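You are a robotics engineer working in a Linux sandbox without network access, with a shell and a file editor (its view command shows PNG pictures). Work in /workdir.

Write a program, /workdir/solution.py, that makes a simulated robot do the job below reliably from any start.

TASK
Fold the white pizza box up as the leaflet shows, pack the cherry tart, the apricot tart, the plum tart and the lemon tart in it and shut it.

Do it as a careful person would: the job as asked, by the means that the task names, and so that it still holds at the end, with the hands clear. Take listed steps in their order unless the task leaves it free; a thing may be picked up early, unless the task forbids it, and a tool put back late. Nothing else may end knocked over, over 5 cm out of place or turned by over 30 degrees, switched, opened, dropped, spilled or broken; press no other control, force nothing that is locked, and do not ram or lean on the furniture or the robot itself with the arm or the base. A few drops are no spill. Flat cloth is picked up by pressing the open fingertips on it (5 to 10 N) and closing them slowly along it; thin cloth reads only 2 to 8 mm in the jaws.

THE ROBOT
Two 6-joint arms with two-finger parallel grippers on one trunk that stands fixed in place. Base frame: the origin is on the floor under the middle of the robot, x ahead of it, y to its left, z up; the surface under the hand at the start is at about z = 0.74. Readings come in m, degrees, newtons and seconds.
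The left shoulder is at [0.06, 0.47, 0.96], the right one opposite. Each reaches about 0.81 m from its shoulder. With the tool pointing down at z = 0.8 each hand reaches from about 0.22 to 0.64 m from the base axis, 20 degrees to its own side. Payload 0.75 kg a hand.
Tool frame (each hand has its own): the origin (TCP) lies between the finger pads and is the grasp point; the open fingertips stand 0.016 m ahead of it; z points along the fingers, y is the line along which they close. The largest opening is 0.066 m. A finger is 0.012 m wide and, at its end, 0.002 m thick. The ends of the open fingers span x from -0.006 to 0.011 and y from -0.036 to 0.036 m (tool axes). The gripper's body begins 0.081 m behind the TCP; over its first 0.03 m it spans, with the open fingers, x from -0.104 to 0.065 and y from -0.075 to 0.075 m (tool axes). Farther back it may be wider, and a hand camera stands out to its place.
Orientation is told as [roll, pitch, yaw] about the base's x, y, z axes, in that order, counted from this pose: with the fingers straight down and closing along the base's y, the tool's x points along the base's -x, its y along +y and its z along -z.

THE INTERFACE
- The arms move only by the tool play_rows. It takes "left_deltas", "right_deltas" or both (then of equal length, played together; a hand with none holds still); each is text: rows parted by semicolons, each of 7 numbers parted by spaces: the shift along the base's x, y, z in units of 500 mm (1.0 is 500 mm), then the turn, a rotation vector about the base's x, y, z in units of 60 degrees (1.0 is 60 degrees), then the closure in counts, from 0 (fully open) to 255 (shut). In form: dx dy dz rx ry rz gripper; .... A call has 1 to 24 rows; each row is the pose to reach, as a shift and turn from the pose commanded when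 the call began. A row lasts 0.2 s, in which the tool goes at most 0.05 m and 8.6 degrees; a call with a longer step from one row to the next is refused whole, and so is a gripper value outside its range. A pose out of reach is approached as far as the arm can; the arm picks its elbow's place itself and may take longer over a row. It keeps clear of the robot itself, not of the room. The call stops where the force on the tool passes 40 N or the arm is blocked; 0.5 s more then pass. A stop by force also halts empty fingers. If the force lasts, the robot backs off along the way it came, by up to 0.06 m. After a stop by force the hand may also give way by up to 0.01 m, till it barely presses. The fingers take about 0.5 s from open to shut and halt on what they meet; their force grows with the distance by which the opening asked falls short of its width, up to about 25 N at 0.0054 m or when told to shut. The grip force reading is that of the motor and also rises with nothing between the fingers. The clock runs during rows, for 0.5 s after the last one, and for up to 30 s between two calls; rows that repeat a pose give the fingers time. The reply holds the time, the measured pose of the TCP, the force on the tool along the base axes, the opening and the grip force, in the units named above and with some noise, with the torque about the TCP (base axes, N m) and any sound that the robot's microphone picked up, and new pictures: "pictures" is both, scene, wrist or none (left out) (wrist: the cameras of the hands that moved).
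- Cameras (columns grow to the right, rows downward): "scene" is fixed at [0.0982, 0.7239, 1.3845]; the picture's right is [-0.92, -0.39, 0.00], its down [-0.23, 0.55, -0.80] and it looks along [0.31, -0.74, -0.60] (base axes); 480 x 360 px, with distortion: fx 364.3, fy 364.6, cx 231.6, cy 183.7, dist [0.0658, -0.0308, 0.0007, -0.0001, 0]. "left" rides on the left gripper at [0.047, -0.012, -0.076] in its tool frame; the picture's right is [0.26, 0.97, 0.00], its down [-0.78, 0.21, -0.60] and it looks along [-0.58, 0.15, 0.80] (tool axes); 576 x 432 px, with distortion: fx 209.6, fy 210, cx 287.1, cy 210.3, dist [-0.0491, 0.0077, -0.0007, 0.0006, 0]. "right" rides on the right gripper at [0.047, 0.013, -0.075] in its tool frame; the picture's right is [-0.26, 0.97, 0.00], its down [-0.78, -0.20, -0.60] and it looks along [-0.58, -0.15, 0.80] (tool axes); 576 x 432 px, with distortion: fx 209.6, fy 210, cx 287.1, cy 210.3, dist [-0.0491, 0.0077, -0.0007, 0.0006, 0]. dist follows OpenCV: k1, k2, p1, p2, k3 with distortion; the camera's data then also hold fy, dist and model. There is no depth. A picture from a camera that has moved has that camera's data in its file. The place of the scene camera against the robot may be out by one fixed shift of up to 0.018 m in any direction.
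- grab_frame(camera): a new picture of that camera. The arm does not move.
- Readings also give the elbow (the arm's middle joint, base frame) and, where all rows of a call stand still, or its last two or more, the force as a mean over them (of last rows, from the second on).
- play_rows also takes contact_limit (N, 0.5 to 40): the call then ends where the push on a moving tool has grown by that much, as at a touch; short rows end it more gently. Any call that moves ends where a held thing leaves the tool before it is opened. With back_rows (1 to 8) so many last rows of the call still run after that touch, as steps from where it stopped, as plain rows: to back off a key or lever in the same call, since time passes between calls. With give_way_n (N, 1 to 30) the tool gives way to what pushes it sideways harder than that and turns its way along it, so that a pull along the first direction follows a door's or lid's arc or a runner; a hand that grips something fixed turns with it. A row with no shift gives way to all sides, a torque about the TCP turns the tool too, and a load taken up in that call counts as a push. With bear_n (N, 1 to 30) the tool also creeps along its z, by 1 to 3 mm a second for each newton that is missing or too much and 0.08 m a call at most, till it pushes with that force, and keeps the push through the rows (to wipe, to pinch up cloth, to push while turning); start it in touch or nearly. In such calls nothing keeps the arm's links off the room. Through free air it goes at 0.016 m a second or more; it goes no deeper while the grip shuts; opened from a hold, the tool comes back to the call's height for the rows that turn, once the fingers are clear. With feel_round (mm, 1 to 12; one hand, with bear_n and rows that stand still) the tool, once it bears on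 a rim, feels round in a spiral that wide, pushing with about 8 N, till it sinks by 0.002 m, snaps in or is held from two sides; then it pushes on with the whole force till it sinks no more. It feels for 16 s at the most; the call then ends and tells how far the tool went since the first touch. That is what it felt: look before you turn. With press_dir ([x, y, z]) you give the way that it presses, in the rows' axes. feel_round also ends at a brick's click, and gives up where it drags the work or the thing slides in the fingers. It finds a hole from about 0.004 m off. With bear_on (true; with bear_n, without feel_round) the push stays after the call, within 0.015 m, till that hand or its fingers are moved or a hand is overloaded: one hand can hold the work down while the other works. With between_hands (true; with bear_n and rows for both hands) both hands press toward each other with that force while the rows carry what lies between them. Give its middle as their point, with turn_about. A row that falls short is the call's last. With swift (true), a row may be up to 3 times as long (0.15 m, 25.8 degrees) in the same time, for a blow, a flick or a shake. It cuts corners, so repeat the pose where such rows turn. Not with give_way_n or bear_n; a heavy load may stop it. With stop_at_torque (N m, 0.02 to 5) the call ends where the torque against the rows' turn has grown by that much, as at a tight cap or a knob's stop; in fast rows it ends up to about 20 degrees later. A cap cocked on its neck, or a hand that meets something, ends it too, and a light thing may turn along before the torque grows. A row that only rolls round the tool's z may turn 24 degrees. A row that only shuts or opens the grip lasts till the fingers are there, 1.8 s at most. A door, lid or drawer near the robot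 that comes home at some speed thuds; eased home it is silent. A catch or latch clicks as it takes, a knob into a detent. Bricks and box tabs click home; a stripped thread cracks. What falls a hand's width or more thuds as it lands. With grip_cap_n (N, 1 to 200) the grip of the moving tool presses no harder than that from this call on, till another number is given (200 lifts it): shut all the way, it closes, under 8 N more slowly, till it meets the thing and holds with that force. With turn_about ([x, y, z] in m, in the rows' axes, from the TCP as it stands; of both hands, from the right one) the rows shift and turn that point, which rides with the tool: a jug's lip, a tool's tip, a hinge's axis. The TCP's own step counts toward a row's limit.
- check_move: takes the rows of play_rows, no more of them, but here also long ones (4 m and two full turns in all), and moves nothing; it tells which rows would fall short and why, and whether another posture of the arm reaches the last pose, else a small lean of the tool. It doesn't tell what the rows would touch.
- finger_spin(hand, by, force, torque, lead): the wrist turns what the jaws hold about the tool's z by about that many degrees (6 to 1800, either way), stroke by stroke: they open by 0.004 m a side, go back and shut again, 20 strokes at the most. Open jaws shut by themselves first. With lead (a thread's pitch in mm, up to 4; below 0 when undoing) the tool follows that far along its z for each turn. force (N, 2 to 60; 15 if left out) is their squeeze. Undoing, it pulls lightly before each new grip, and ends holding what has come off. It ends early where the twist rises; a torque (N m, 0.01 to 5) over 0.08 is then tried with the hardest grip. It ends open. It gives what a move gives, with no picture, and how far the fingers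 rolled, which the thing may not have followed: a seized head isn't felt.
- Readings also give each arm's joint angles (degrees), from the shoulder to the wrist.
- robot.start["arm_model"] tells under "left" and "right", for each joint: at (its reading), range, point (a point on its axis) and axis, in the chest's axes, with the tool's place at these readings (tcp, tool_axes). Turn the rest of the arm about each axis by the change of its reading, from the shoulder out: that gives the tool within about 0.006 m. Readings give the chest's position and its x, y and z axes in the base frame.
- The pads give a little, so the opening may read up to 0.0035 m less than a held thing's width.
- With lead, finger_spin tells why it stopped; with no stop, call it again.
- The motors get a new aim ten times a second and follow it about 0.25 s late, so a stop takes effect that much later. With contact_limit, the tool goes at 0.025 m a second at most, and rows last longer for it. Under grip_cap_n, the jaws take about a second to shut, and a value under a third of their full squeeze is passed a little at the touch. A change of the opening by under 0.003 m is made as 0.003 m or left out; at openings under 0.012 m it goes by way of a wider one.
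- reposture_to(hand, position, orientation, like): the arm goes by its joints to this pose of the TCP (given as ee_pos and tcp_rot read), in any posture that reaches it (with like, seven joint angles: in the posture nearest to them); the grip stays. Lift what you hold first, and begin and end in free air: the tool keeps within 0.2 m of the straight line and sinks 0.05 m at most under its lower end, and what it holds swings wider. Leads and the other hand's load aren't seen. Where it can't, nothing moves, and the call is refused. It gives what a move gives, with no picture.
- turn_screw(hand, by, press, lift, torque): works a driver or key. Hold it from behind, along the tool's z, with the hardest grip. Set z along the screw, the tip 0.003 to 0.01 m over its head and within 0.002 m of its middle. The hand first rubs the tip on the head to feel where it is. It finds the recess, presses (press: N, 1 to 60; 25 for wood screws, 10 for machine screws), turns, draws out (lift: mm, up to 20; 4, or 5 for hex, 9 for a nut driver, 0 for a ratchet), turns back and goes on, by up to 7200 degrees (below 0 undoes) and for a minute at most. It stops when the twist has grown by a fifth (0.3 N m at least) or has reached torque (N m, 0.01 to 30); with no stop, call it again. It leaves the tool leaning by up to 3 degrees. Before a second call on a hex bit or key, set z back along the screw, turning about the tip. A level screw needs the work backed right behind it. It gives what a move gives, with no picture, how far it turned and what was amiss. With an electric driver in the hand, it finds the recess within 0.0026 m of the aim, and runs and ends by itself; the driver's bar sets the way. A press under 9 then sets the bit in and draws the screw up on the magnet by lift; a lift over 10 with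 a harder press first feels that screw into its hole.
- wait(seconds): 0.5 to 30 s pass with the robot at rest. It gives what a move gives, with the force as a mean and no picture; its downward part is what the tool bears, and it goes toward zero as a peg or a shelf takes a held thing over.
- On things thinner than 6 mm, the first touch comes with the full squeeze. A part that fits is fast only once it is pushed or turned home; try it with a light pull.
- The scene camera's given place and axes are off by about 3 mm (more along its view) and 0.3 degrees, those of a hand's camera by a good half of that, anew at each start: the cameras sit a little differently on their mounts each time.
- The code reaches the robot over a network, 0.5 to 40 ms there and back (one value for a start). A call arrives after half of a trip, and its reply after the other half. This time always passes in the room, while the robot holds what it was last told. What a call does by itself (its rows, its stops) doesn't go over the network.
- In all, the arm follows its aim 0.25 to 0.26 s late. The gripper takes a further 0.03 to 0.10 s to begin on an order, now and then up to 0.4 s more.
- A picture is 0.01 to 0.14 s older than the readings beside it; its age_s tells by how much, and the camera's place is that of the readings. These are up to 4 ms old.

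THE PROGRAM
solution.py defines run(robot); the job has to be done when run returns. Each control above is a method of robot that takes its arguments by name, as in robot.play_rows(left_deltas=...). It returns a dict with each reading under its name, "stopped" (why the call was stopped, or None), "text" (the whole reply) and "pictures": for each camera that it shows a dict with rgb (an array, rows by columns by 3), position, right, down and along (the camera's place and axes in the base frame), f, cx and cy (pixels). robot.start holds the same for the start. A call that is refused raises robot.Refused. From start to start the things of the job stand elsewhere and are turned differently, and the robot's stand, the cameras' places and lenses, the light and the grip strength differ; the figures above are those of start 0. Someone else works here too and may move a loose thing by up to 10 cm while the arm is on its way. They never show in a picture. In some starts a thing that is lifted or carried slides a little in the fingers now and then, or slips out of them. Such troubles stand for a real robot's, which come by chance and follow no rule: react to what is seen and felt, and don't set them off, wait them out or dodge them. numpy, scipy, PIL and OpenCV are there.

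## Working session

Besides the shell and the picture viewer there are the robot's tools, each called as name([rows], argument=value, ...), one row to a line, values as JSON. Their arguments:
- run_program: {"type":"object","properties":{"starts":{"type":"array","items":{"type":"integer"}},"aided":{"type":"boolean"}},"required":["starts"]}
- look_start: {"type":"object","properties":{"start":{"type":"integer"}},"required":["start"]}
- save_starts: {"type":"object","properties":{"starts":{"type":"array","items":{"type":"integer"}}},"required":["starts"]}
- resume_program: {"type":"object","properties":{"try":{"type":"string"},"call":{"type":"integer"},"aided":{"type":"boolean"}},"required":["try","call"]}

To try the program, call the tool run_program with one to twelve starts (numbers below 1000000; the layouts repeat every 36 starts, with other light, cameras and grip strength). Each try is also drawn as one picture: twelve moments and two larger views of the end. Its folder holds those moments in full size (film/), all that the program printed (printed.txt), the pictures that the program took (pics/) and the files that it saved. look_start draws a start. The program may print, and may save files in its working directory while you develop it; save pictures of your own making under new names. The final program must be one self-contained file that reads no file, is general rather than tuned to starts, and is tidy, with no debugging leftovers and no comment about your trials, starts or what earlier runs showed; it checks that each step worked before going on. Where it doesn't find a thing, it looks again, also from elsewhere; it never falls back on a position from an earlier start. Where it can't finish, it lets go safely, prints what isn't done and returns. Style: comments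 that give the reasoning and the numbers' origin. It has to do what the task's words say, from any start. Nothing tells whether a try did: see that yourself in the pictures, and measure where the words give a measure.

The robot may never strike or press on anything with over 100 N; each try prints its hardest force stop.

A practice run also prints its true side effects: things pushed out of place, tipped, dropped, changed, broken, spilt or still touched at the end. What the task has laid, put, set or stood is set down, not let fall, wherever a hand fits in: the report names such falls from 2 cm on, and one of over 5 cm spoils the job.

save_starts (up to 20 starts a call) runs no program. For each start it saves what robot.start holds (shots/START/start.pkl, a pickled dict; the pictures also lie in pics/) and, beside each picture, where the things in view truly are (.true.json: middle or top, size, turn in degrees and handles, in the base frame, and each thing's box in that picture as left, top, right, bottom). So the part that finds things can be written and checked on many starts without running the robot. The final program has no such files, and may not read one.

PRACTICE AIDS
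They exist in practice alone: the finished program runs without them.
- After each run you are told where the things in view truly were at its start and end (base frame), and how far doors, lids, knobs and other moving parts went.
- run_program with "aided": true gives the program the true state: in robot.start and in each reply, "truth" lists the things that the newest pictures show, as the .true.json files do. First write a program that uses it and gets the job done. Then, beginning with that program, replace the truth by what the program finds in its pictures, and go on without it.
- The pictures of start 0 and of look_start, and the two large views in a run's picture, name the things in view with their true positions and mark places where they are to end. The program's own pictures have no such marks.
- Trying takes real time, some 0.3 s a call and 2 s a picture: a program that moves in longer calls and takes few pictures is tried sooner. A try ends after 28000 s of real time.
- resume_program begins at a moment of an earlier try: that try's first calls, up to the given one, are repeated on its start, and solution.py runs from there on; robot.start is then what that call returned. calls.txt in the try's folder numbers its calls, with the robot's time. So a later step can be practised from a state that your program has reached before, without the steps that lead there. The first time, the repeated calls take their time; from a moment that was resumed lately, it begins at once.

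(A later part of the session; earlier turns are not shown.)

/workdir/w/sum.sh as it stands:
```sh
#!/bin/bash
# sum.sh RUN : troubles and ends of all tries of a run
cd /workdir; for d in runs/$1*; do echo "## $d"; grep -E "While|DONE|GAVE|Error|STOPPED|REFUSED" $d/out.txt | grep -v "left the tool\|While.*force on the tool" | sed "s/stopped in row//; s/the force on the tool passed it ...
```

run_program(starts=[66,67,68,69,70,71,72,73,74,75,76,77], aided=true)

```text
start 66: the program ran to its end; ended at 1287 s after 742 calls; force stops 0; side effects: none; picture: runs/132_start66/film.png
truly, at the start (base frame, m): white pizza box middle [0.328, 0.085, 0.741], turned -9.0 degrees; cherry tart middle [0.336, 0.513, 0.751], turned 115.0 degrees; white pizza box inside top [0.328, 0.087, 0.743], turned -9.0 degrees; apricot tart middle [0.286, -0.371, 0.751], turned 92.0 degrees; plum tart middle [0.502, 0.521, 0.751], turned -134.0 degrees; lemon tart middle [0.355, -0.232, 0.751], turned -160.0 degrees; white pizza box front wall middle [0.309, -0.034, 0.741], turned to -0.0 degrees (shut 90.0, open 0.0); white pizza box wall top middle [0.305, -0.062, 0.741], turned to -0.0 degrees (shut 90.0, open 0.0); white pizza box right front ear middle [0.423, -0.054, 0.741], turned to -0.0 degrees (shut 90.0, open 0.0); white pizza box right lid wing middle [0.469, 0.305, 0.741], turned to 0.0 degrees (shut 90.0, open 0.0); white pizza box inner wall middle [0.301, -0.088, 0.741], turned to 0.0 degrees (shut 90.0, open 0.0); white pizza box lid flap middle [0.381, 0.428, 0.741], turned to 0.0 degrees (shut 90.0, open 0.0); white pizza box right side middle [0.442, 0.067, 0.741], turned to 0.0 degrees (shut 90.0, open 0.0); white pizza box lid middle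 [0.364, 0.318, 0.741], turned to 0.0 degrees (shut 90.0, open 0.0); white pizza box left front ear middle [0.195, -0.018, 0.741], turned to -0.0 degrees (shut 90.0, open 0.0); white pizza box right back ear middle [0.46, 0.186, 0.741], turned to 0.0 degrees (shut 90.0, open 0.0)
truly, at the end (base frame, m): white pizza box inside top [0.418, -0.043, 0.743], turned -4.0 degrees; white pizza box wall top middle [0.411, -0.138, 0.79], turned to 84.2 degrees (shut 90.0, open 0.0); white pizza box front wall middle [0.411, -0.141, 0.766], turned to 89.4 degrees (shut 90.0, open 0.0); white pizza box inner wall middle [0.412, -0.134, 0.767], turned to 94.9 degrees (shut 90.0, open 0.0)
truly, parts that move: white pizza box front wall turns from 90 (shut) to 0 (open) degrees: -0 at the start, -0.2 to 91.2 on the way, 89.4 at the end; white pizza box wall top turns from 90 (shut) to 0 (open) degrees: -0 at the start, -0.5 to 106.6 on the way, 84.2 at the end; white pizza box right front ear turns from 90 (shut) to 0 (open) degrees: -0 at the start, -8 to 145 on the way, 89.6 at the end; white pizza box right lid wing turns from 90 (shut) to 0 (open) degrees: 0 at the start, 0 to 160.7 on the way, 87.9 at the end; white pizza box inner wall turns from 90 (shut) to 0 (open) degrees: 0 at the start, 0 to 108.3 on the way, 94.9 at the end; white pizza box lid flap turns from 90 (shut) to 0 (open) degrees: 0 at the start, 0 to 105.6 on the way, 85.1 at the end; white pizza box right side turns from 90 (shut) to 0 (open) degrees: 0 at the start, 0 to 140.6 on the way, 89.6 at the end; white pizza box lid turns from 90 (shut) to 0 (open) degrees: 0 at the start, -1.3 to 94.6 on the way, 94.6 at the end

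start 67: the program ran to its end; ended at 1209 s after 705 calls; force stops 0; side effects: none; picture: runs/132_start67/film.png
truly, at the start (base frame, m): white pizza box middle [0.427, -0.055, 0.741], turned 18.0 degrees; cherry tart middle [0.532, 0.363, 0.751], turned -45.0 degrees; white pizza box inside top [0.426, -0.053, 0.743], turned 18.0 degrees; apricot tart middle [0.287, -0.313, 0.751], turned -149.0 degrees; plum tart middle [0.314, 0.398, 0.751], turned 106.0 degrees; lemon tart middle [0.531, -0.364, 0.751], turned -101.0 degrees; white pizza box left front ear middle [0.354, -0.207, 0.741], turned to -0.0 degrees (shut 90.0, open 0.0); white pizza box front wall middle [0.463, -0.17, 0.741], turned to -0.0 degrees (shut 90.0, open 0.0); white pizza box wall top middle [0.472, -0.196, 0.741], turned to -0.0 degrees (shut 90.0, open 0.0); white pizza box lid middle [0.355, 0.17, 0.741], turned to 0.0 degrees (shut 90.0, open 0.0); white pizza box inner wall middle [0.48, -0.222, 0.741], turned to 0.0 degrees (shut 90.0, open 0.0); white pizza box left lid wing middle [0.253, 0.141, 0.741], turned to 0.0 degrees (shut 90.0, open 0.0); white pizza box left side middle [0.317, -0.09, 0.741], turned to 0.0 degrees (shut 90.0, open 0.0); white pizza box back wall middle [0.39, 0.06, 0.741], turned to -0.0 degrees (shut 90.0, open 0.0); white pizza box lid flap middle [0.321, 0.276, 0.741], turned to 0.0 degrees (shut 90.0, open 0.0); white pizza box left back ear middle [0.28, 0.025, 0.741], turned to 0.0 degrees (shut 90.0, open 0.0)
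truly, at the end (base frame, m): white pizza box wall top middle [0.41, -0.124, 0.79], turned to 84.2 degrees (shut 90.0, open 0.0); white pizza box front wall middle [0.41, -0.127, 0.766], turned to 89.4 degrees (shut 90.0, open 0.0); white pizza box inner wall middle [0.41, -0.12, 0.767], turned to 94.9 degrees (shut 90.0, open 0.0); white pizza box back wall middle [0.422, 0.067, 0.766], turned to 87.5 degrees (shut 90.0, open 0.0)
truly, parts that move: white pizza box left front ear turns from 90 (shut) to 0 (open) degrees: -0 at the start, -8.3 to 147.6 on the way, 89.6 at the end; white pizza box front wall turns from 90 (shut) to 0 (open) degrees: -0 at the start, -0.2 to 91.1 on the way, 89.4 at the end; white pizza box wall top turns from 90 (shut) to 0 (open) degrees: -0 at the start, -0.4 to 107.8 on the way, 84.2 at the end; white pizza box lid turns from 90 (shut) to 0 (open) degrees: 0 at the start, -1.3 to 94.6 on the way, 94.5 at the end; white pizza box inner wall turns from 90 (shut) to 0 (open) degrees: 0 at the start, 0 to 109 on the way, 94.9 at the end; white pizza box left lid wing turns from 90 (shut) to 0 (open) degrees: 0 at the start, 0 to 159.8 on the way, 87.8 at the end; white pizza box left side turns from 90 (shut) to 0 (open) degrees: 0 at the start, 0 to 140.8 on the way, 89.6 at the end; white pizza box back wall turns from 90 (shut) to 0 (open) degrees: -0 at the start, -0.7 to 90.5 on the way, 87.5 at the end

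start 68: the program ran to its end; ended at 1260 s after 732 calls; force stops 0; side effects: none; picture: runs/132_start68/film.png
truly, at the start (base frame, m): white pizza box middle [0.403, -0.036, 0.741], turned -20.0 degrees; cherry tart middle [0.568, 0.392, 0.751], turned 41.0 degrees; white pizza box inside top [0.404, -0.034, 0.743], turned -20.0 degrees; apricot tart middle [0.264, -0.334, 0.751], turned 112.0 degrees; plum tart middle [0.363, 0.356, 0.751], turned 31.0 degrees; lemon tart middle [0.376, -0.42, 0.751], turned -8.0 degrees; white pizza box left back ear middle [0.337, 0.117, 0.741], turned to 0.0 degrees (shut 90.0, open 0.0); white pizza box front wall middle [0.361, -0.149, 0.741], turned to -0.0 degrees (shut 90.0, open 0.0); white pizza box back wall middle [0.445, 0.077, 0.741], turned to -0.0 degrees (shut 90.0, open 0.0); white pizza box wall top middle [0.352, -0.175, 0.741], turned to -0.0 degrees (shut 90.0, open 0.0); white pizza box left side middle [0.295, 0.004, 0.741], turned to 0.0 degrees (shut 90.0, open 0.0); white pizza box left lid wing middle [0.388, 0.225, 0.741], turned to 0.0 degrees (shut 90.0, open 0.0); white pizza box inner wall middle [0.342, -0.2, 0.741], turned to 0.0 degrees (shut 90.0, open 0.0); white pizza box left front ear middle [0.252, -0.111, 0.741], turned to -0.0 degrees (shut 90.0, open 0.0); white pizza box lid middle [0.486, 0.185, 0.741], turned to 0.0 degrees (shut 90.0, open 0.0); white pizza box right front ear middle [0.469, -0.191, 0.741], turned to -0.0 degrees (shut 90.0, open 0.0)
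truly, at the end (base frame, m): white pizza box inside top [0.419, -0.032, 0.743], turned 0.0 degrees; white pizza box wall top middle [0.419, -0.127, 0.79], turned to 84.3 degrees (shut 90.0, open 0.0); white pizza box front wall middle [0.419, -0.13, 0.766], turned to 89.4 degrees (shut 90.0, open 0.0); white pizza box inner wall middle [0.419, -0.123, 0.767], turned to 94.9 degrees (shut 90.0, open 0.0); white pizza box back wall middle [0.419, 0.064, 0.766], turned to 87.5 degrees (shut 90.0, open 0.0)
truly, parts that move: white pizza box left back ear turns from 90 (shut) to 0 (open) degrees: 0 at the start, -8.5 to 167 on the way, 89.5 at the end; white pizza box front wall turns from 90 (shut) to 0 (open) degrees: -0 at the start, -0.2 to 91.5 on the way, 89.4 at the end; white pizza box back wall turns from 90 (shut) to 0 (open) degrees: -0 at the start, -0.3 to 90.5 on the way, 87.5 at the end; white pizza box wall top turns from 90 (shut) to 0 (open) degrees: -0 at the start, -0.5 to 107.5 on the way, 84.3 at the end; white pizza box left side turns from 90 (shut) to 0 (open) degrees: 0 at the start, 0 to 140.8 on the way, 89.6 at the end; white pizza box left lid wing turns from 90 (shut) to 0 (open) degrees: 0 at the start, 0 to 159.2 on the way, 87.8 at the end; white pizza box inner wall turns from 90 (shut) to 0 (open) degrees: 0 at the start, 0 to 109.1 on the way, 94.9 at the end; white pizza box left front ear turns from 90 (shut) to 0 (open) degrees: -0 at the start, -8.4 to 150.1 on the way, 89.6 at the end

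start 69: the program ran to its end; ended at 1317 s after 773 calls; force stops 1, the hardest at 40 N; side effects: none; picture: runs/132_start69/film.png
truly, at the start (base frame, m): white pizza box middle [0.399, 0.071, 0.741], turned -14.0 degrees; cherry tart middle [0.387, 0.512, 0.751], turned 152.0 degrees; white pizza box inside top [0.399, 0.072, 0.743], turned -14.0 degrees; apricot tart middle [0.458, -0.259, 0.751], turned 113.0 degrees; plum tart middle [0.555, 0.505, 0.751], turned 92.0 degrees; lemon tart middle [0.596, -0.236, 0.751], turned -19.0 degrees; white pizza box wall top middle [0.364, -0.073, 0.741], turned to -0.0 degrees (shut 90.0, open 0.0); white pizza box inner wall middle [0.357, -0.1, 0.741], turned to 0.0 degrees (shut 90.0, open 0.0); white pizza box front wall middle [0.37, -0.047, 0.741], turned to -0.0 degrees (shut 90.0, open 0.0); white pizza box left front ear middle [0.257, -0.021, 0.741], turned to -0.0 degrees (shut 90.0, open 0.0); white pizza box right front ear middle [0.482, -0.076, 0.741], turned to -0.0 degrees (shut 90.0, open 0.0); white pizza box left back ear middle [0.315, 0.215, 0.741], turned to 0.0 degrees (shut 90.0, open 0.0); white pizza box left side middle [0.286, 0.098, 0.741], turned to 0.0 degrees (shut 90.0, open 0.0); white pizza box left lid wing middle [0.352, 0.328, 0.741], turned to 0.0 degrees (shut 90.0, open 0.0); white pizza box back wall middle [0.427, 0.188, 0.741], turned to -0.0 degrees (shut 90.0, open 0.0); white pizza box right side middle [0.511, 0.043, 0.741], turned to 0.0 degrees (shut 90.0, open 0.0)
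truly, at the end (base frame, m): white pizza box inside top [0.418, -0.04, 0.743], turned -2.0 degrees; white pizza box wall top middle [0.414, -0.135, 0.79], turned to 83.7 degrees (shut 90.0, open 0.0); white pizza box front wall middle [0.414, -0.138, 0.766], turned to 89.4 degrees (shut 90.0, open 0.0); white pizza box inner wall middle [0.414, -0.131, 0.767], turned to 95.4 degrees (shut 90.0, open 0.0)
truly, parts that move: white pizza box wall top turns from 90 (shut) to 0 (open) degrees: -0 at the start, -0.3 to 106.8 on the way, 83.7 at the end; white pizza box inner wall turns from 90 (shut) to 0 (open) degrees: 0 at the start, 0 to 108.4 on the way, 95.4 at the end; white pizza box front wall turns from 90 (shut) to 0 (open) degrees: -0 at the start, -0.2 to 89.9 on the way, 89.4 at the end; white pizza box left front ear turns from 90 (shut) to 0 (open) degrees: -0 at the start, -9 to 146.5 on the way, 89.6 at the end; white pizza box right front ear turns from 90 (shut) to 0 (open) degrees: -0 at the start, -8.1 to 147.2 on the way, 89.6 at the end; white pizza box left back ear turns from 90 (shut) to 0 (open) degrees: 0 at the start, -9.1 to 167 on the way, 89.6 at the end; white pizza box left side turns from 90 (shut) to 0 (open) degrees: 0 at the start, 0 to 141.5 on the way, 89.6 at the end; white pizza box left lid wing turns from 90 (shut) to 0 (open) degrees: 0 at the start, 0 to 161.1 on the way, 87.9 at the end

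start 70: the program ran to its end; ended at 1322 s after 768 calls; force stops 1, the hardest at 40 N; side effects: none; picture: runs/132_start70/film.png
truly, at the start (base frame, m): white pizza box middle [0.396, -0.008, 0.741], turned 27.0 degrees; cherry tart middle [0.436, 0.47, 0.751], turned -63.0 degrees; white pizza box inside top [0.395, -0.007, 0.743], turned 27.0 degrees; apricot tart middle [0.326, -0.285, 0.751], turned -58.0 degrees; plum tart middle [0.508, 0.316, 0.751], turned -179.0 degrees; lemon tart middle [0.471, -0.334, 0.751], turned 26.0 degrees; white pizza box right lid wing middle [0.38, 0.253, 0.741], turned to 0.0 degrees (shut 90.0, open 0.0); white pizza box lid middle [0.288, 0.202, 0.741], turned to 0.0 degrees (shut 90.0, open 0.0); white pizza box right back ear middle [0.443, 0.151, 0.741], turned to 0.0 degrees (shut 90.0, open 0.0); white pizza box back wall middle [0.341, 0.099, 0.741], turned to -0.0 degrees (shut 90.0, open 0.0); white pizza box left front ear middle [0.349, -0.17, 0.741], turned to -0.0 degrees (shut 90.0, open 0.0); white pizza box left side middle [0.293, -0.061, 0.741], turned to 0.0 degrees (shut 90.0, open 0.0); white pizza box lid flap middle [0.237, 0.3, 0.741], turned to 0.0 degrees (shut 90.0, open 0.0); white pizza box front wall middle [0.451, -0.116, 0.741], turned to -0.0 degrees (shut 90.0, open 0.0); white pizza box wall top middle [0.464, -0.14, 0.741], turned to -0.0 degrees (shut 90.0, open 0.0); white pizza box left lid wing middle [0.192, 0.156, 0.741], turned to 0.0 degrees (shut 90.0, open 0.0)
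truly, at the end (base frame, m): white pizza box inside top [0.406, -0.042, 0.743], turned -4.0 degrees; white pizza box wall top middle [0.398, -0.137, 0.79], turned to 84.8 degrees (shut 90.0, open 0.0); white pizza box front wall middle [0.398, -0.141, 0.766], turned to 89.4 degrees (shut 90.0, open 0.0); white pizza box inner wall middle [0.399, -0.133, 0.766], turned to 94.3 degrees (shut 90.0, open 0.0)
truly, parts that move: white pizza box right lid wing turns from 90 (shut) to 0 (open) degrees: 0 at the start, 0 to 157.9 on the way, 87.8 at the end; white pizza box lid turns from 90 (shut) to 0 (open) degrees: 0 at the start, -1.4 to 94.6 on the way, 94.5 at the end; white pizza box right back ear turns from 90 (shut) to 0 (open) degrees: 0 at the start, -7.9 to 170.8 on the way, 89.7 at the end; white pizza box back wall turns from 90 (shut) to 0 (open) degrees: -0 at the start, -0.5 to 90.5 on the way, 87.5 at the end; white pizza box left front ear turns from 90 (shut) to 0 (open) degrees: -0 at the start, -8.9 to 145.4 on the way, 89.6 at the end; white pizza box left side turns from 90 (shut) to 0 (open) degrees: 0 at the start, 0 to 141.2 on the way, 89.6 at the end; white pizza box lid flap turns from 90 (shut) to 0 (open) degrees: 0 at the start, 0 to 103.5 on the way, 85.2 at the end; white pizza box front wall turns from 90 (shut) to 0 (open) degrees: -0 at the start, -0.2 to 90 on the way, 89.4 at the end

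start 71: the program ran to its end; ended at 1250 s after 718 calls; force stops 0; side effects: none; picture: runs/132_start71/film.png
truly, at the start (base frame, m): white pizza box middle [0.469, -0.01, 0.741], turned -1.0 degrees; cherry tart middle [0.325, 0.421, 0.751], turned -89.0 degrees; white pizza box inside top [0.469, -0.009, 0.743], turned -1.0 degrees; apricot tart middle [0.417, -0.323, 0.751], turned 71.0 degrees; plum tart middle [0.648, 0.419, 0.751], turned -123.0 degrees; lemon tart middle [0.547, -0.35, 0.751], turned 40.0 degrees; white pizza box left front ear middle [0.351, -0.131, 0.741], turned to -0.0 degrees (shut 90.0, open 0.0); white pizza box wall top middle [0.467, -0.159, 0.741], turned to -0.0 degrees (shut 90.0, open 0.0); white pizza box inner wall middle [0.466, -0.186, 0.741], turned to 0.0 degrees (shut 90.0, open 0.0); white pizza box front wall middle [0.467, -0.131, 0.741], turned to -0.0 degrees (shut 90.0, open 0.0); white pizza box left side middle [0.353, -0.009, 0.741], turned to 0.0 degrees (shut 90.0, open 0.0); white pizza box right front ear middle [0.582, -0.135, 0.741], turned to -0.0 degrees (shut 90.0, open 0.0); white pizza box left lid wing middle [0.366, 0.23, 0.741], turned to 0.0 degrees (shut 90.0, open 0.0); white pizza box left back ear middle [0.355, 0.111, 0.741], turned to 0.0 degrees (shut 90.0, open 0.0); white pizza box lid middle [0.472, 0.226, 0.741], turned to 0.0 degrees (shut 90.0, open 0.0); white pizza box back wall middle [0.47, 0.11, 0.741], turned to -0.0 degrees (shut 90.0, open 0.0)
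truly, at the end (base frame, m): white pizza box inside top [0.414, -0.034, 0.743], turned -2.0 degrees; white pizza box wall top middle [0.411, -0.13, 0.79], turned to 85.6 degrees (shut 90.0, open 0.0); white pizza box front wall middle [0.411, -0.133, 0.766], turned to 89.4 degrees (shut 90.0, open 0.0); white pizza box inner wall middle [0.411, -0.126, 0.766], turned to 93.6 degrees (shut 90.0, open 0.0); pizza box leaflet middle [0.731, -0.146, 0.873], turned -94.0 degrees; white pizza box back wall middle [0.416, 0.062, 0.766], turned to 87.5 degrees (shut 90.0, open 0.0)
truly, parts that move: white pizza box left front ear turns from 90 (shut) to 0 (open) degrees: -0 at the start, -6.8 to 147.5 on the way, 89.6 at the end; white pizza box wall top turns from 90 (shut) to 0 (open) degrees: -0 at the start, -0.1 to 102.9 on the way, 85.6 at the end; white pizza box inner wall turns from 90 (shut) to 0 (open) degrees: 0 at the start, 0 to 101.7 on the way, 93.6 at the end; white pizza box front wall turns from 90 (shut) to 0 (open) degrees: -0 at the start, -0.2 to 91 on the way, 89.4 at the end; white pizza box left side turns from 90 (shut) to 0 (open) degrees: 0 at the start, 0 to 139.8 on the way, 89.5 at the end; white pizza box right front ear turns from 90 (shut) to 0 (open) degrees: -0 at the start, -7.1 to 147.3 on the way, 89.6 at the end; white pizza box left lid wing turns from 90 (shut) to 0 (open) degrees: 0 at the start, 0 to 163.5 on the way, 88.6 at the end; white pizza box left back ear turns from 90 (shut) to 0 (open) degrees: 0 at the start, -6.9 to 165 on the way, 89.5 at the end

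start 72: the program ran to its end; ended at 1271 s after 727 calls; force stops 0; side effects: none; picture: runs/132_start72/film.png
truly, at the start (base frame, m): white pizza box middle [0.393, 0.02, 0.741], turned 28.0 degrees; cherry tart middle [0.42, 0.368, 0.751], turned 51.0 degrees; white pizza box inside top [0.392, 0.022, 0.743], turned 28.0 degrees; apricot tart middle [0.357, -0.462, 0.751], turned -123.0 degrees; plum tart middle [0.512, 0.344, 0.751], turned -88.0 degrees; lemon tart middle [0.501, -0.327, 0.751], turned -112.0 degrees; white pizza box back wall middle [0.336, 0.127, 0.741], turned to -0.0 degrees (shut 90.0, open 0.0); white pizza box left back ear middle [0.234, 0.071, 0.741], turned to 0.0 degrees (shut 90.0, open 0.0); white pizza box right back ear middle [0.437, 0.181, 0.741], turned to 0.0 degrees (shut 90.0, open 0.0); white pizza box lid middle [0.281, 0.228, 0.741], turned to 0.0 degrees (shut 90.0, open 0.0); white pizza box left lid wing middle [0.186, 0.181, 0.741], turned to 0.0 degrees (shut 90.0, open 0.0); white pizza box left side middle [0.291, -0.034, 0.741], turned to 0.0 degrees (shut 90.0, open 0.0); white pizza box right lid wing middle [0.372, 0.281, 0.741], turned to 0.0 degrees (shut 90.0, open 0.0); white pizza box right side middle [0.495, 0.075, 0.741], turned to 0.0 degrees (shut 90.0, open 0.0); white pizza box left front ear middle [0.349, -0.142, 0.741], turned to -0.0 degrees (shut 90.0, open 0.0); white pizza box lid flap middle [0.228, 0.326, 0.741], turned to 0.0 degrees (shut 90.0, open 0.0)
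truly, at the end (base frame, m): white pizza box inside top [0.405, -0.041, 0.743], turned -4.0 degrees; white pizza box wall top middle [0.399, -0.136, 0.79], turned to 85.4 degrees (shut 90.0, open 0.0); white pizza box front wall middle [0.399, -0.139, 0.766], turned to 89.4 degrees (shut 90.0, open 0.0); white pizza box inner wall middle [0.399, -0.133, 0.766], turned to 94.1 degrees (shut 90.0, open 0.0)
truly, parts that move: white pizza box back wall turns from 90 (shut) to 0 (open) degrees: -0 at the start, -0.5 to 90.5 on the way, 87.5 at the end; white pizza box left back ear turns from 90 (shut) to 0 (open) degrees: 0 at the start, -8.9 to 167.5 on the way, 89.6 at the end; white pizza box right back ear turns from 90 (shut) to 0 (open) degrees: 0 at the start, -8 to 169 on the way, 89.6 at the end; white pizza box lid turns from 90 (shut) to 0 (open) degrees: 0 at the start, -1.4 to 94.6 on the way, 94.6 at the end; white pizza box left lid wing turns from 90 (shut) to 0 (open) degrees: 0 at the start, 0 to 158.9 on the way, 87.8 at the end; white pizza box left side turns from 90 (shut) to 0 (open) degrees: 0 at the start, 0 to 141.3 on the way, 89.6 at the end; white pizza box right lid wing turns from 90 (shut) to 0 (open) degrees: 0 at the start, 0 to 162.2 on the way, 90.2 at the end; white pizza box right side turns from 90 (shut) to 0 (open) degrees: 0 at the start, 0 to 140.9 on the way, 89.6 at the end

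start 73: the program ran to its end; ended at 1198 s after 692 calls; force stops 1, the hardest at 40 N; side effects: none; picture: runs/132_start73/film.png
truly, at the start (base frame, m): white pizza box middle [0.447, 0.033, 0.741], turned -12.0 degrees; cherry tart middle [0.525, 0.468, 0.751], turned 136.0 degrees; white pizza box inside top [0.447, 0.035, 0.743], turned -12.0 degrees; apricot tart middle [0.426, -0.368, 0.751], turned -85.0 degrees; plum tart middle [0.664, 0.479, 0.751], turned 150.0 degrees; lemon tart middle [0.674, -0.166, 0.751], turned -100.0 degrees; white pizza box left back ear middle [0.359, 0.175, 0.741], turned to 0.0 degrees (shut 90.0, open 0.0); white pizza box left lid wing middle [0.393, 0.29, 0.741], turned to 0.0 degrees (shut 90.0, open 0.0); white pizza box left front ear middle [0.309, -0.062, 0.741], turned to -0.0 degrees (shut 90.0, open 0.0); white pizza box back wall middle [0.472, 0.151, 0.741], turned to -0.0 degrees (shut 90.0, open 0.0); white pizza box lid middle [0.496, 0.264, 0.741], turned to 0.0 degrees (shut 90.0, open 0.0); white pizza box left side middle [0.334, 0.057, 0.741], turned to 0.0 degrees (shut 90.0, open 0.0); white pizza box front wall middle [0.422, -0.085, 0.741], turned to -0.0 degrees (shut 90.0, open 0.0); white pizza box wall top middle [0.416, -0.112, 0.741], turned to -0.0 degrees (shut 90.0, open 0.0); white pizza box inner wall middle [0.411, -0.138, 0.741], turned to 0.0 degrees (shut 90.0, open 0.0); white pizza box lid flap middle [0.519, 0.373, 0.741], turned to 0.0 degrees (shut 90.0, open 0.0)
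truly, at the end (base frame, m): white pizza box inside top [0.408, -0.043, 0.743], turned -5.0 degrees; white pizza box wall top middle [0.4, -0.137, 0.79], turned to 85.3 degrees (shut 90.0, open 0.0); white pizza box front wall middle [0.399, -0.141, 0.766], turned to 89.4 degrees (shut 90.0, open 0.0); white pizza box inner wall middle [0.4, -0.134, 0.766], turned to 93.8 degrees (shut 90.0, open 0.0)
truly, parts that move: white pizza box left back ear turns from 90 (shut) to 0 (open) degrees: 0 at the start, -8.7 to 163.1 on the way, 89.7 at the end; white pizza box left lid wing turns from 90 (shut) to 0 (open) degrees: 0 at the start, 0 to 159.6 on the way, 87.8 at the end; white pizza box left front ear turns from 90 (shut) to 0 (open) degrees: -0 at the start, -8.6 to 149.3 on the way, 89.6 at the end; white pizza box back wall turns from 90 (shut) to 0 (open) degrees: -0 at the start, -0.7 to 90.5 on the way, 87.5 at the end; white pizza box lid turns from 90 (shut) to 0 (open) degrees: 0 at the start, -1.3 to 94.6 on the way, 94.6 at the end; white pizza box left side turns from 90 (shut) to 0 (open) degrees: 0 at the start, 0 to 141 on the way, 89.6 at the end; white pizza box front wall turns from 90 (shut) to 0 (open) degrees: -0 at the start, -0.2 to 90.8 on the way, 89.4 at the end; white pizza box wall top turns from 90 (shut) to 0 (open) degrees: -0 at the start, -0.4 to 104.7 on the way, 85.3 at the end

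start 74: the program ran to its end; ended at 1228 s after 708 calls; force stops 0; side effects: none; picture: runs/132_start74/film.png
truly, at the start (base frame, m): white pizza box middle [0.36, -0.073, 0.741], turned -30.0 degrees; cherry tart middle [0.381, 0.299, 0.751], turned -134.0 degrees; white pizza box inside top [0.36, -0.071, 0.743], turned -30.0 degrees; apricot tart middle [0.424, -0.364, 0.751], turned -151.0 degrees; plum tart middle [0.563, 0.414, 0.751], turned 55.0 degrees; lemon tart middle [0.577, -0.314, 0.751], turned 36.0 degrees; white pizza box left lid wing middle [0.389, 0.187, 0.741], turned to 0.0 degrees (shut 90.0, open 0.0); white pizza box left back ear middle [0.321, 0.089, 0.741], turned to 0.0 degrees (shut 90.0, open 0.0); white pizza box lid middle [0.479, 0.131, 0.741], turned to 0.0 degrees (shut 90.0, open 0.0); white pizza box right front ear middle [0.397, -0.237, 0.741], turned to -0.0 degrees (shut 90.0, open 0.0); white pizza box front wall middle [0.299, -0.177, 0.741], turned to -0.0 degrees (shut 90.0, open 0.0); white pizza box wall top middle [0.285, -0.201, 0.741], turned to -0.0 degrees (shut 90.0, open 0.0); white pizza box back wall middle [0.421, 0.031, 0.741], turned to -0.0 degrees (shut 90.0, open 0.0); white pizza box right side middle [0.459, -0.131, 0.741], turned to 0.0 degrees (shut 90.0, open 0.0); white pizza box inner wall middle [0.271, -0.224, 0.741], turned to 0.0 degrees (shut 90.0, open 0.0); white pizza box lid flap middle [0.535, 0.227, 0.741], turned to 0.0 degrees (shut 90.0, open 0.0)
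truly, at the end (base frame, m): white pizza box inside top [0.413, -0.04, 0.743], turned -3.0 degrees; white pizza box wall top middle [0.408, -0.135, 0.79], turned to 83.0 degrees (shut 90.0, open 0.0); white pizza box front wall middle [0.408, -0.138, 0.766], turned to 89.4 degrees (shut 90.0, open 0.0); white pizza box inner wall middle [0.408, -0.131, 0.767], turned to 96.1 degrees (shut 90.0, open 0.0)
truly, parts that move: white pizza box left lid wing turns from 90 (shut) to 0 (open) degrees: 0 at the start, 0 to 158.3 on the way, 87.8 at the end; white pizza box left back ear turns from 90 (shut) to 0 (open) degrees: 0 at the start, -7.4 to 167.1 on the way, 89.5 at the end; white pizza box lid turns from 90 (shut) to 0 (open) degrees: 0 at the start, -1.4 to 94.6 on the way, 94.6 at the end; white pizza box right front ear turns from 90 (shut) to 0 (open) degrees: -0 at the start, -7.3 to 150.1 on the way, 89.6 at the end; white pizza box front wall turns from 90 (shut) to 0 (open) degrees: -0 at the start, -0.2 to 90.5 on the way, 89.4 at the end; white pizza box wall top turns from 90 (shut) to 0 (open) degrees: -0 at the start, -0.6 to 106.5 on the way, 83 at the end; white pizza box back wall turns from 90 (shut) to 0 (open) degrees: -0 at the start, -0.3 to 90.5 on the way, 87.5 at the end; white pizza box right side turns from 90 (shut) to 0 (open) degrees: 0 at the start, 0 to 140.2 on the way, 89.6 at the end

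start 75: the program ran to its end; ended at 1187 s after 682 calls; force stops 0; side effects: none; picture: runs/132_start75/film.png
truly, at the start (base frame, m): white pizza box middle [0.461, -0.013, 0.741], turned 8.0 degrees; cherry tart middle [0.581, 0.374, 0.751], turned 50.0 degrees; white pizza box inside top [0.461, -0.011, 0.743], turned 8.0 degrees; apricot tart middle [0.477, -0.272, 0.751], turned -24.0 degrees; plum tart middle [0.632, 0.461, 0.751], turned 91.0 degrees; lemon tart middle [0.484, -0.391, 0.751], turned 107.0 degrees; white pizza box left front ear middle [0.365, -0.151, 0.741], turned to -0.0 degrees (shut 90.0, open 0.0); white pizza box left side middle [0.347, -0.03, 0.741], turned to 0.0 degrees (shut 90.0, open 0.0); white pizza box front wall middle [0.479, -0.132, 0.741], turned to -0.0 degrees (shut 90.0, open 0.0); white pizza box wall top middle [0.483, -0.16, 0.741], turned to -0.0 degrees (shut 90.0, open 0.0); white pizza box inner wall middle [0.487, -0.186, 0.741], turned to 0.0 degrees (shut 90.0, open 0.0); white pizza box left back ear middle [0.33, 0.089, 0.741], turned to 0.0 degrees (shut 90.0, open 0.0); white pizza box left lid wing middle [0.322, 0.208, 0.741], turned to 0.0 degrees (shut 90.0, open 0.0); white pizza box back wall middle [0.444, 0.107, 0.741], turned to -0.0 degrees (shut 90.0, open 0.0); white pizza box lid middle [0.427, 0.221, 0.741], turned to 0.0 degrees (shut 90.0, open 0.0); white pizza box right front ear middle [0.594, -0.117, 0.741], turned to -0.0 degrees (shut 90.0, open 0.0)
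truly, at the end (base frame, m): white pizza box inside top [0.415, -0.034, 0.743], turned -2.0 degrees; white pizza box wall top middle [0.412, -0.129, 0.79], turned to 83.6 degrees (shut 90.0, open 0.0); white pizza box front wall middle [0.412, -0.132, 0.766], turned to 89.4 degrees (shut 90.0, open 0.0); white pizza box inner wall middle [0.412, -0.125, 0.767], turned to 95.5 degrees (shut 90.0, open 0.0); white pizza box back wall middle [0.418, 0.062, 0.766], turned to 87.5 degrees (shut 90.0, open 0.0)
truly, parts that move: white pizza box left front ear turns from 90 (shut) to 0 (open) degrees: -0 at the start, -7.3 to 148.7 on the way, 89.6 at the end; white pizza box left side turns from 90 (shut) to 0 (open) degrees: 0 at the start, 0 to 140.2 on the way, 89.6 at the end; white pizza box front wall turns from 90 (shut) to 0 (open) degrees: -0 at the start, -0.2 to 89.9 on the way, 89.4 at the end; white pizza box wall top turns from 90 (shut) to 0 (open) degrees: -0 at the start, -0.4 to 104.2 on the way, 83.6 at the end; white pizza box inner wall turns from 90 (shut) to 0 (open) degrees: 0 at the start, 0 to 109.1 on the way, 95.5 at the end; white pizza box left back ear turns from 90 (shut) to 0 (open) degrees: 0 at the start, -7.4 to 166.6 on the way, 89.4 at the end; white pizza box left lid wing turns from 90 (shut) to 0 (open) degrees: 0 at the start, 0 to 162.7 on the way, 88.2 at the end; white pizza box back wall turns from 90 (shut) to 0 (open) degrees: -0 at the start, -0.5 to 90.5 on the way, 87.5 at the end

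start 76: the program ran to its end; ended at 1290 s after 758 calls; force stops 2, the hardest at 40 N; side effects: none; picture: runs/132_start76/film.png
truly, at the start (base frame, m): white pizza box middle [0.496, -0.003, 0.741], turned 8.0 degrees; cherry tart middle [0.523, 0.461, 0.751], turned 177.0 degrees; white pizza box inside top [0.496, -0.001, 0.743], turned 8.0 degrees; apricot tart middle [0.556, -0.356, 0.751], turned -143.0 degrees; plum tart middle [0.663, 0.294, 0.751], turned -128.0 degrees; lemon tart middle [0.61, -0.462, 0.751], turned 8.0 degrees; white pizza box left front ear middle [0.399, -0.14, 0.741], turned to -0.0 degrees (shut 90.0, open 0.0); white pizza box left back ear middle [0.365, 0.1, 0.741], turned to 0.0 degrees (shut 90.0, open 0.0); white pizza box left lid wing middle [0.359, 0.22, 0.741], turned to 0.0 degrees (shut 90.0, open 0.0); white pizza box left side middle [0.382, -0.019, 0.741], turned to 0.0 degrees (shut 90.0, open 0.0); white pizza box back wall middle [0.48, 0.117, 0.741], turned to -0.0 degrees (shut 90.0, open 0.0); white pizza box lid middle [0.464, 0.231, 0.741], turned to 0.0 degrees (shut 90.0, open 0.0); white pizza box front wall middle [0.513, -0.123, 0.741], turned to -0.0 degrees (shut 90.0, open 0.0); white pizza box wall top middle [0.517, -0.15, 0.741], turned to -0.0 degrees (shut 90.0, open 0.0); white pizza box inner wall middle [0.52, -0.176, 0.741], turned to 0.0 degrees (shut 90.0, open 0.0); white pizza box lid flap middle [0.449, 0.341, 0.741], turned to 0.0 degrees (shut 90.0, open 0.0)
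truly, at the end (base frame, m): white pizza box inside top [0.419, -0.025, 0.743], turned -1.0 degrees; white pizza box wall top middle [0.417, -0.121, 0.79], turned to 89.3 degrees (shut 90.0, open 0.0); white pizza box front wall middle [0.417, -0.124, 0.766], turned to 89.4 degrees (shut 90.0, open 0.0); white pizza box inner wall middle [0.417, -0.117, 0.766], turned to 90.1 degrees (shut 90.0, open 0.0); white pizza box back wall middle [0.422, 0.071, 0.766], turned to 87.5 degrees (shut 90.0, open 0.0)
truly, parts that move: white pizza box left front ear turns from 90 (shut) to 0 (open) degrees: -0 at the start, -8.4 to 147.3 on the way, 89.6 at the end; white pizza box left back ear turns from 90 (shut) to 0 (open) degrees: 0 at the start, -8.6 to 163.5 on the way, 89.4 at the end; white pizza box left lid wing turns from 90 (shut) to 0 (open) degrees: 0 at the start, 0 to 160.8 on the way, 87.5 at the end; white pizza box left side turns from 90 (shut) to 0 (open) degrees: 0 at the start, 0 to 141.4 on the way, 89.6 at the end; white pizza box back wall turns from 90 (shut) to 0 (open) degrees: -0 at the start, -0.5 to 90.5 on the way, 87.5 at the end; white pizza box lid turns from 90 (shut) to 0 (open) degrees: 0 at the start, -1.4 to 94.6 on the way, 94.6 at the end; white pizza box front wall turns from 90 (shut) to 0 (open) degrees: -0 at the start, -0.2 to 90.6 on the way, 89.4 at the end; white pizza box wall top turns from 90 (shut) to 0 (open) degrees: -0 at the start, -0.4 to 107.6 on the way, 89.3 at the end

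start 77: the program ran to its end; ended at 1248 s after 704 calls; force stops 0; side effects: none; picture: runs/132_start77/film.png
truly, at the start (base frame, m): white pizza box middle [0.338, -0.009, 0.741], turned 35.0 degrees; cherry tart middle [0.242, 0.395, 0.751], turned -3.0 degrees; white pizza box inside top [0.337, -0.008, 0.743], turned 35.0 degrees; apricot tart middle [0.34, -0.297, 0.751], turned 53.0 degrees; plum tart middle [0.381, 0.446, 0.751], turned -166.0 degrees; lemon tart middle [0.545, -0.215, 0.751], turned -90.0 degrees; white pizza box left front ear middle [0.315, -0.176, 0.741], turned to -0.0 degrees (shut 90.0, open 0.0); white pizza box front wall middle [0.409, -0.107, 0.741], turned to -0.0 degrees (shut 90.0, open 0.0); white pizza box wall top middle [0.424, -0.13, 0.741], turned to -0.0 degrees (shut 90.0, open 0.0); white pizza box left side middle [0.244, -0.076, 0.741], turned to 0.0 degrees (shut 90.0, open 0.0); white pizza box inner wall middle [0.44, -0.152, 0.741], turned to 0.0 degrees (shut 90.0, open 0.0); white pizza box right front ear middle [0.504, -0.042, 0.741], turned to -0.0 degrees (shut 90.0, open 0.0); white pizza box right side middle [0.433, 0.058, 0.741], turned to 0.0 degrees (shut 90.0, open 0.0); white pizza box left back ear middle [0.175, 0.022, 0.741], turned to 0.0 degrees (shut 90.0, open 0.0); white pizza box back wall middle [0.268, 0.089, 0.741], turned to -0.0 degrees (shut 90.0, open 0.0); white pizza box right back ear middle [0.363, 0.156, 0.741], turned to 0.0 degrees (shut 90.0, open 0.0)
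truly, at the end (base frame, m): white pizza box inside top [0.411, -0.038, 0.743], turned -2.0 degrees; white pizza box wall top middle [0.407, -0.133, 0.79], turned to 86.8 degrees (shut 90.0, open 0.0); white pizza box front wall middle [0.407, -0.137, 0.766], turned to 89.4 degrees (shut 90.0, open 0.0); white pizza box inner wall middle [0.408, -0.13, 0.766], turned to 92.3 degrees (shut 90.0, open 0.0); pizza box leaflet middle [0.721, 0.174, 0.873], turned -85.0 degrees; white pizza box back wall middle [0.415, 0.058, 0.766], turned to 87.5 degrees (shut 90.0, open 0.0)
truly, parts that move: white pizza box left front ear turns from 90 (shut) to 0 (open) degrees: -0 at the start, -8.9 to 146 on the way, 89.6 at the end; white pizza box front wall turns from 90 (shut) to 0 (open) degrees: -0 at the start, -0.2 to 91 on the way, 89.4 at the end; white pizza box wall top turns from 90 (shut) to 0 (open) degrees: -0 at the start, -0.2 to 106.7 on the way, 86.8 at the end; white pizza box left side turns from 90 (shut) to 0 (open) degrees: 0 at the start, 0 to 141.4 on the way, 89.6 at the end; white pizza box inner wall turns from 90 (shut) to 0 (open) degrees: 0 at the start, 0 to 108.7 on the way, 92.3 at the end; white pizza box right front ear turns from 90 (shut) to 0 (open) degrees: -0 at the start, -7.9 to 149 on the way, 89.6 at the end; white pizza box right side turns from 90 (shut) to 0 (open) degrees: 0 at the start, 0 to 140.6 on the way, 89.6 at the end; white pizza box left back ear turns from 90 (shut) to 0 (open) degrees: 0 at the start, -9 to 164.4 on the way, 89.5 at the end
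```

```bash
cd /workdir; bash w/sum.sh 132; cat w/sheet.py; python3 w/sheet.py 132
```

```text
## runs/132_start66
      1 While folding the lid's wings: the box has slid from its station.
      1 DONE 738 pics 170 real 823 {'front': 89, 'top': 84, 'inner': 95, 'back': 88, 'lid': 95, 'flap': 85, 
## runs/132_start67
      1 DONE 701 pics 152 real 756 {'front': 89, 'top': 84, 'inner': 95, 'back': 88, 'lid': 94, 'flap': 85, 
## runs/132_start68
      1 DONE 728 pics 158 real 814 {'front': 89, 'top': 84, 'inner': 95, 'back': 88, 'lid': 95, 'flap': 85, 
## runs/132_start69
      1 While raising the sides: the box has slid from its station.
      1 424 STOPPED ['set_to', 'bite']  5 (left hand): F 40 N 
      1 DONE 769 pics 174 real 846 {'front': 89, 'top': 84, 'inner': 95, 'back': 88, 'lid': 95, 'flap': 85, 
## runs/132_start70
      1 While folding the lid's wings: the box has slid from its station.
      1 489 STOPPED ['set_to', 'bite']  4 (left hand): F 40 N 
      1 DONE 764 pics 170 real 824 {'front': 89, 'top': 85, 'inner': 94, 'back': 88, 'lid': 94, 'flap': 85, 
## runs/132_start71
      1 DONE 714 pics 155 real 780 {'front': 89, 'top': 86, 'inner': 94, 'back': 88, 'lid': 94, 'flap': 85, 
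## runs/132_start72
      1 While placing the blank: the lemon tart has been moved.
      1 DONE 723 pics 159 real 792 {'front': 89, 'top': 85, 'inner': 94, 'back': 88, 'lid': 95, 'flap': 85, 
## runs/132_start73
      1 341 STOPPED ['set_to', 'bite']  5 (left hand): F 40 N 
      1 DONE 688 pics 148 real 759 {'front': 89, 'top': 85, 'inner': 94, 'back': 88, 'lid': 95, 'flap': 85, 
## runs/132_start74
      1 DONE 704 pics 155 real 784 {'front': 89, 'top': 83, 'inner': 96, 'back': 88, 'lid': 95, 'flap': 85, 
## runs/132_start75
      1 DONE 678 pics 150 real 760 {'front': 89, 'top': 84, 'inner': 96, 'back': 88, 'lid': 95, 'flap': 85, 
## runs/132_start76
      1 449 STOPPED ['set_to', 'bite']  5 (left hand): F 40 N 
      1 500 STOPPED ['set_to', 'fold_over']  2 (left hand): F 40 N 
      1 While packing the apricot tart: the apricot tart has been moved.
      1 DONE 754 pics 172 real 848 {'front': 89, 'top': 89, 'inner': 90, 'back': 88, 'lid': 95, 'flap': 85, 
## runs/132_start77
      1 DONE 700 pics 152 real 796 {'front': 89, 'top': 87, 'inner': 92, 'back': 88, 'lid': 95, 'flap': 85, 
exec(open('/workdir/w/lib.py').read())
import os
# sheet.py RUN : for each try, the hand picture that shows most tarts late on (packed) and the last close view
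rows=[]
for d in sorted(glob.glob('/workdir/runs/%s_*'%sys.argv[1]),key=lambda s:int(s.split('start')[1])):
    fs=sorted(glob.glob(d+'/pics/*.png'),key=lambda f:int(os.path.basename(f).split('_')[0]))
    hand=[f for f in fs if 'scene' not in f]
    def warm(f):
        im=cv2.imread(f).astype(np.float32); w=(im[...,2]-im[...,0])/(im.sum(2)+30)
        return (w[:300,120:460]>0.25).sum()
    late=hand[-12:]
    # the packed view: the one taken from before the box just before the lid is lowered, or the last put
    best=max(late[:9],key=warm)
    flip='43' in d or int(d.split('start')[1])%36==7
    last=[f for f in hand if ('left' if flip else 'right') in f][-1]
    ims=[cv2.resize(cv2.imread(f),(320,240),interpolation=cv2.INTER_AREA) for f in (best,last)]
    cv2.putText(ims[0],d.split('_')[-1],(3,14),0,0.5,(0,255,255),1)
    rows.append(np.hstack(ims))
while len(rows)%2: rows.append(np.zeros_like(rows[0]))
cv2.imwrite('/workdir/w/sheet.png',np.vstack([np.hstack(rows[i:i+2]) for i in range(0,len(rows),2)]))
```

```bash
cd /workdir; sed -n 158,335p src/p6_job.py
```

```text
    def check_held(self, hand, name):
        """The cup tapers, and reads 45 to 50 mm where it is held."""
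        if not 38 < hand.width < 60:
            hand.tart = None
            raise Failed(f"the {name} tart is not in the fingers")

    def put(self, hand, name, pose, opening):
        """Lower a tart until it just bears on what is under it, and let go."""
        hand.arrive(pose.opened(0).raised(25), stride=15)
        self.check_held(hand, name)
        hand.move(pose.opened(0).pressing(2), stride=6)
        hand.tart = None
        hand.move(*[pose.opened(opening)] * 3, pose.opened(opening).raised(60), stride=10)

    def put_back(self, hand):
        """Carry the tart in hand back over the box, and set it down where it was taken."""
        name, (point, pose) = hand.tart, self.taken
        hand.move(*[hand.here()] * 4)   # empty jaws need this time to shut
        self.check_held(hand, name)
        hand.rise(self.world.top() + 40)
        hand.move(pose.opened(0).backed(100).raised(max(hand.height - 100, 0)), pose.opened(0).backed(60), stride=20)
        self.put(hand, name, pose, FULL_WIDTH)
        self.tarts[name] = point, 5 * MM

    def stations(self):
        """Where the box should lie, now and later: (x, y, yaw)."""
        world = self.world
        x, y, yaw, clear = STATIONS[2 if world.locked else int(self.sides_raised):].T
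        return np.column_stack([np.maximum(x, self.edge + clear), y * world.sense,
                                yaw * world.sense + np.round(world.x[YAW] / np.pi) * np.pi])

    def off_station(self):
        return self.stations()[0] - np.r_[self.world.x[PLACE][:2], self.world.x[YAW]]

    def way_to_go(self):
        """How far the box's ends are from where they should be (mm)."""
        change = self.off_station()
        return (np.linalg.norm(change[:2]) + 0.2 * abs(change[2])) / MM

    def room(self, points):
        """Gap (mm) between tarts at these points and the space that the box and the hands need,
        at the box's stations and on its way there."""
        on_the_way = [(self.stations()[0] - t * self.off_station(), WORK_SPACE[:1]) for t in np.linspace(1, 0, 7)]
        gaps = []
        for (*middle, yaw), spaces in on_the_way + [(station, WORK_SPACE) for station in self.stations()[-2:]]:
            x, y = ((np.atleast_2d(points) - middle) @ turn(UP * yaw)[:2, :2] / MM).T
            gaps += [np.hypot(np.maximum(np.abs(x) - half, 0), np.maximum(np.maximum(least - y, y - most), 0))
                     for half, least, most in spaces]
        return np.min(gaps, 0) - TART_RADIUS / MM

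    def handy(self, hand, point):
        """Whether a tart there can be taken with the small lean that packing needs."""
        return point[0] > 0.28 and hand.ease(hand.reaching(point, GRASP_HEIGHT, 15)) > -3

    def note_packed(self, name, point):
        """Count a tart as packed if it stands within the walls, whether set down or slipped there."""
        place = self.world.local(np.r_[point, TABLE])[:2]
        if self.world.locked and np.abs(place).max() < 68:
            self.packed[name] = place

    def free_place(self, hand):
        """The first free place in the box, shifted as far as the tarts in it make needful."""
        def gaps(points):
            return np.linalg.norm(points[:, None] - [*self.packed.values(), (1000, 0)], axis=2).min(1)

        places = np.array(LID_END_PLACES + FRONT_END_PLACES if hand is self.lid_hand else FRONT_END_PLACES + LID_END_PLACES)
        place = places[np.minimum(gaps(places), 55).argmax()]
        grid = np.mgrid[-50:51, -46:53].reshape(2, -1).T
        return grid[np.argmin(np.linalg.norm(grid - place, axis=1) + 10 * np.maximum(63 - gaps(grid), 0))]

    def clear_space(self):
        """Set aside every tart that is in the way or awkward to reach."""
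        for name in [name for name in FILLINGS if name not in self.packed]:
            self.note_packed(name, self.find_tart(name))
        for name in [name for name in FILLINGS if name not in self.packed]:
            point = self.find_tart(name)
            hand = self.hand_for(point)
            if self.room(point)[0] > 2 and self.handy(hand, point):
                continue
            # well within the table and short of the leaflet, which stands behind the blank
            spots = np.mgrid[0.35:0.6:0.01, 0.3:0.52:0.01].reshape(2, -1).T * [1, hand.side]
            others = np.array([middle for other, (middle, _) in self.tarts.items() if other != name] + [(0, 0)])
            tight = np.minimum(self.room(spots) - 20, np.linalg.norm(spots[:, None] - others, axis=2).min(1) / MM - 88)
            cost = np.linalg.norm(spots - point, axis=1) / MM - 20 * np.minimum(tight, 0)
            spot = next(spot for spot in spots[np.argsort(cost)] if self.handy(hand, spot))
            lean = -12 if point[0] < 0.28 else hand.best_lean((point, GRASP_HEIGHT), (spot, GRASP_HEIGHT))
            self.pick(hand, name, lean)
            pose = self.grasp_pose(hand, spot, lean)
            hand.move(pose.opened(0).raised(30), stride=20)
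            self.put(hand, name, pose, FULL_WIDTH)
            self.tarts[name] = spot, 5 * MM

    # ---- placing the box

    def drag_spots(self):
        """A flat spot for each hand's fingertips, clear of the robot's shelf and the table's edge."""
        world = self.world

        def spot(y, walls, ys):
            # 35 mm short of a wall that stands, or else short of the blank's outline
            xs = np.arange(0, 51 if max(map(world.angle, walls)) > 5 else 76, 5)
            return min(((x, other) for x in xs for other in ys), key=lambda spot: np.hypot(spot[0], spot[1] - y) * MM
                       + 10 * max(max(0.33, self.edge + 0.04) - world.at(*spot)[0], 0))

        flat = max(map(world.angle, ("front", "front ear+"))) < 3
        return {self.lid_hand: spot(215, ["wing+"], range(165, 266, 10)),
                self.front_hand: spot(-115, ["side+"], (-125, -115, -75, -45)) if flat else spot(-30, ["side+"], (-45, -30))}

    def drag(self, press):
        """Slide the box to its station under two fingertips, whose friction beats the table's."""
        world, change, starts = self.world, self.off_station(), {}
        for hand, spot in self.drag_spots().items():
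            end = self.stations()[0][:2] + turn(UP * change[2])[:2, :2] @ (world.at(*spot) - world.at(0, 0))[:2]
            starts[hand] = spot, hand.best_lean((world.at(*spot), 3), (end, 3), wrist=24)
            hand.fly(hand.reaching(world.at(*spot), 110, starts[hand][1]))
        self.move({hand: [hand.reaching(world.at(*spot), 60, lean)] for hand, (spot, lean) in starts.items()})
        self.observe(*HANDS)
        poses = {hand: hand.reaching(world.at(*spot), CARD / MM, lean) for hand, (spot, lean) in starts.items()}
        self.move({hand: [pose.raised(12)] for hand, pose in poses.items()}, 20)
        self.move({hand: [pose.pressing(press)] for hand, pose in poses.items()}, 5)
        # Slowly, since card slips less so. The fingertips turn with the box, as they would
        # otherwise hold it from turning.
        middle, change, paths = world.at(0, 0), self.off_station(), {}
        ts = np.linspace(0, 1, 4 + int(self.way_to_go() / 2.5))
        for hand in poses:
            pose = hand.here()
            tips = [middle + t * np.r_[change[:2], 0] + turn(UP * change[2] * t) @ (pose.tip - middle) for t in ts]
            paths[hand] = [Pose(b, pose.axes @ turn(-UP * change[2] * t), 0, press * (TABLE_FRICTION * unit(b - a) - UP))
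                           for a, b, t in zip(tips, tips[1:], ts[1:])]
        self.move(paths, 10)
        self.move({hand: [hand.here(), hand.here().raised(100)] for hand in poses}, 20)
        # the fingertips slip, so the box may have stayed behind anywhere on the way
        world.loosen(0)
        guesses = [self.stations()[0] - t * change for t in np.linspace(0, 1, 2 + int(self.way_to_go() / 20))]
        if not self.locate(self.views("scene", *HANDS), guesses, 12):
            raise Failed("the box is not where it was")

    def centre(self, slack=5):
        """Bring the box within slack (mm) of its station, or twice that if it is slow to follow.
        A firm press trips the force stop now and then, so it is kept for smooth fingertips."""
        press = max(9 - self.setbacks, 6)
        for allowed in np.linspace(slack, 2 * slack, 8):
            if (np.abs(self.off_station()) < (allowed * MM, (allowed + 6) * MM, (allowed / 4 + 2) * DEG)).all():
                return
            self.clear_space()
            way = self.way_to_go()
            self.drag(press)
            if self.way_to_go() > way / 2:
                press = min(press + 4, 16)
        raise Failed("the box does not slide to its station")

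    # ---- folding

    def raise_side(self, s):
        """A side is taken near its front end, which the arm reaches more easily."""
        Crease(self.front_hand, named("side", s), -78 if s > 0 else -70).set_to(74)
        self.sides_raised = s < 0

    def fold_ears(self, end, farthest=135, rest=60):
        holder, hand = (self.lid_hand, self.front_hand)[::1 if end == "front" else -1]
        e = -1 if end == "front" else 1
        hand.fly(hand.pose(0, e * 150, 120, -28 * e))
        holder.hold(0, *((30, -30, 20) if end == "front" else (-22, 25, 14)))
        hand.arrive(hand.pose(-30, e * 120, 90, -28 * e))
        self.observe(*HANDS)
        for s in SIDES:
            swing_ear(hand, end, s, 45, farthest, rest)
        hand.rise(100)

    def fold_front(self):
        world, hem = self.world, Hem(self.front_hand)
        self.lid_hand.hold(0, 30, -30, 20)
        if world.angle("top") < 40:
            if world.angle("front") + world.angle("top") + world.angle("inner") < 11:
                Crease(hem.hand, "inner").set_to(10)
            hem.hand.fly(hem.outer(-110, 110, 0, 30))
            hem.crease_top()
            self.observe(*HANDS)
```

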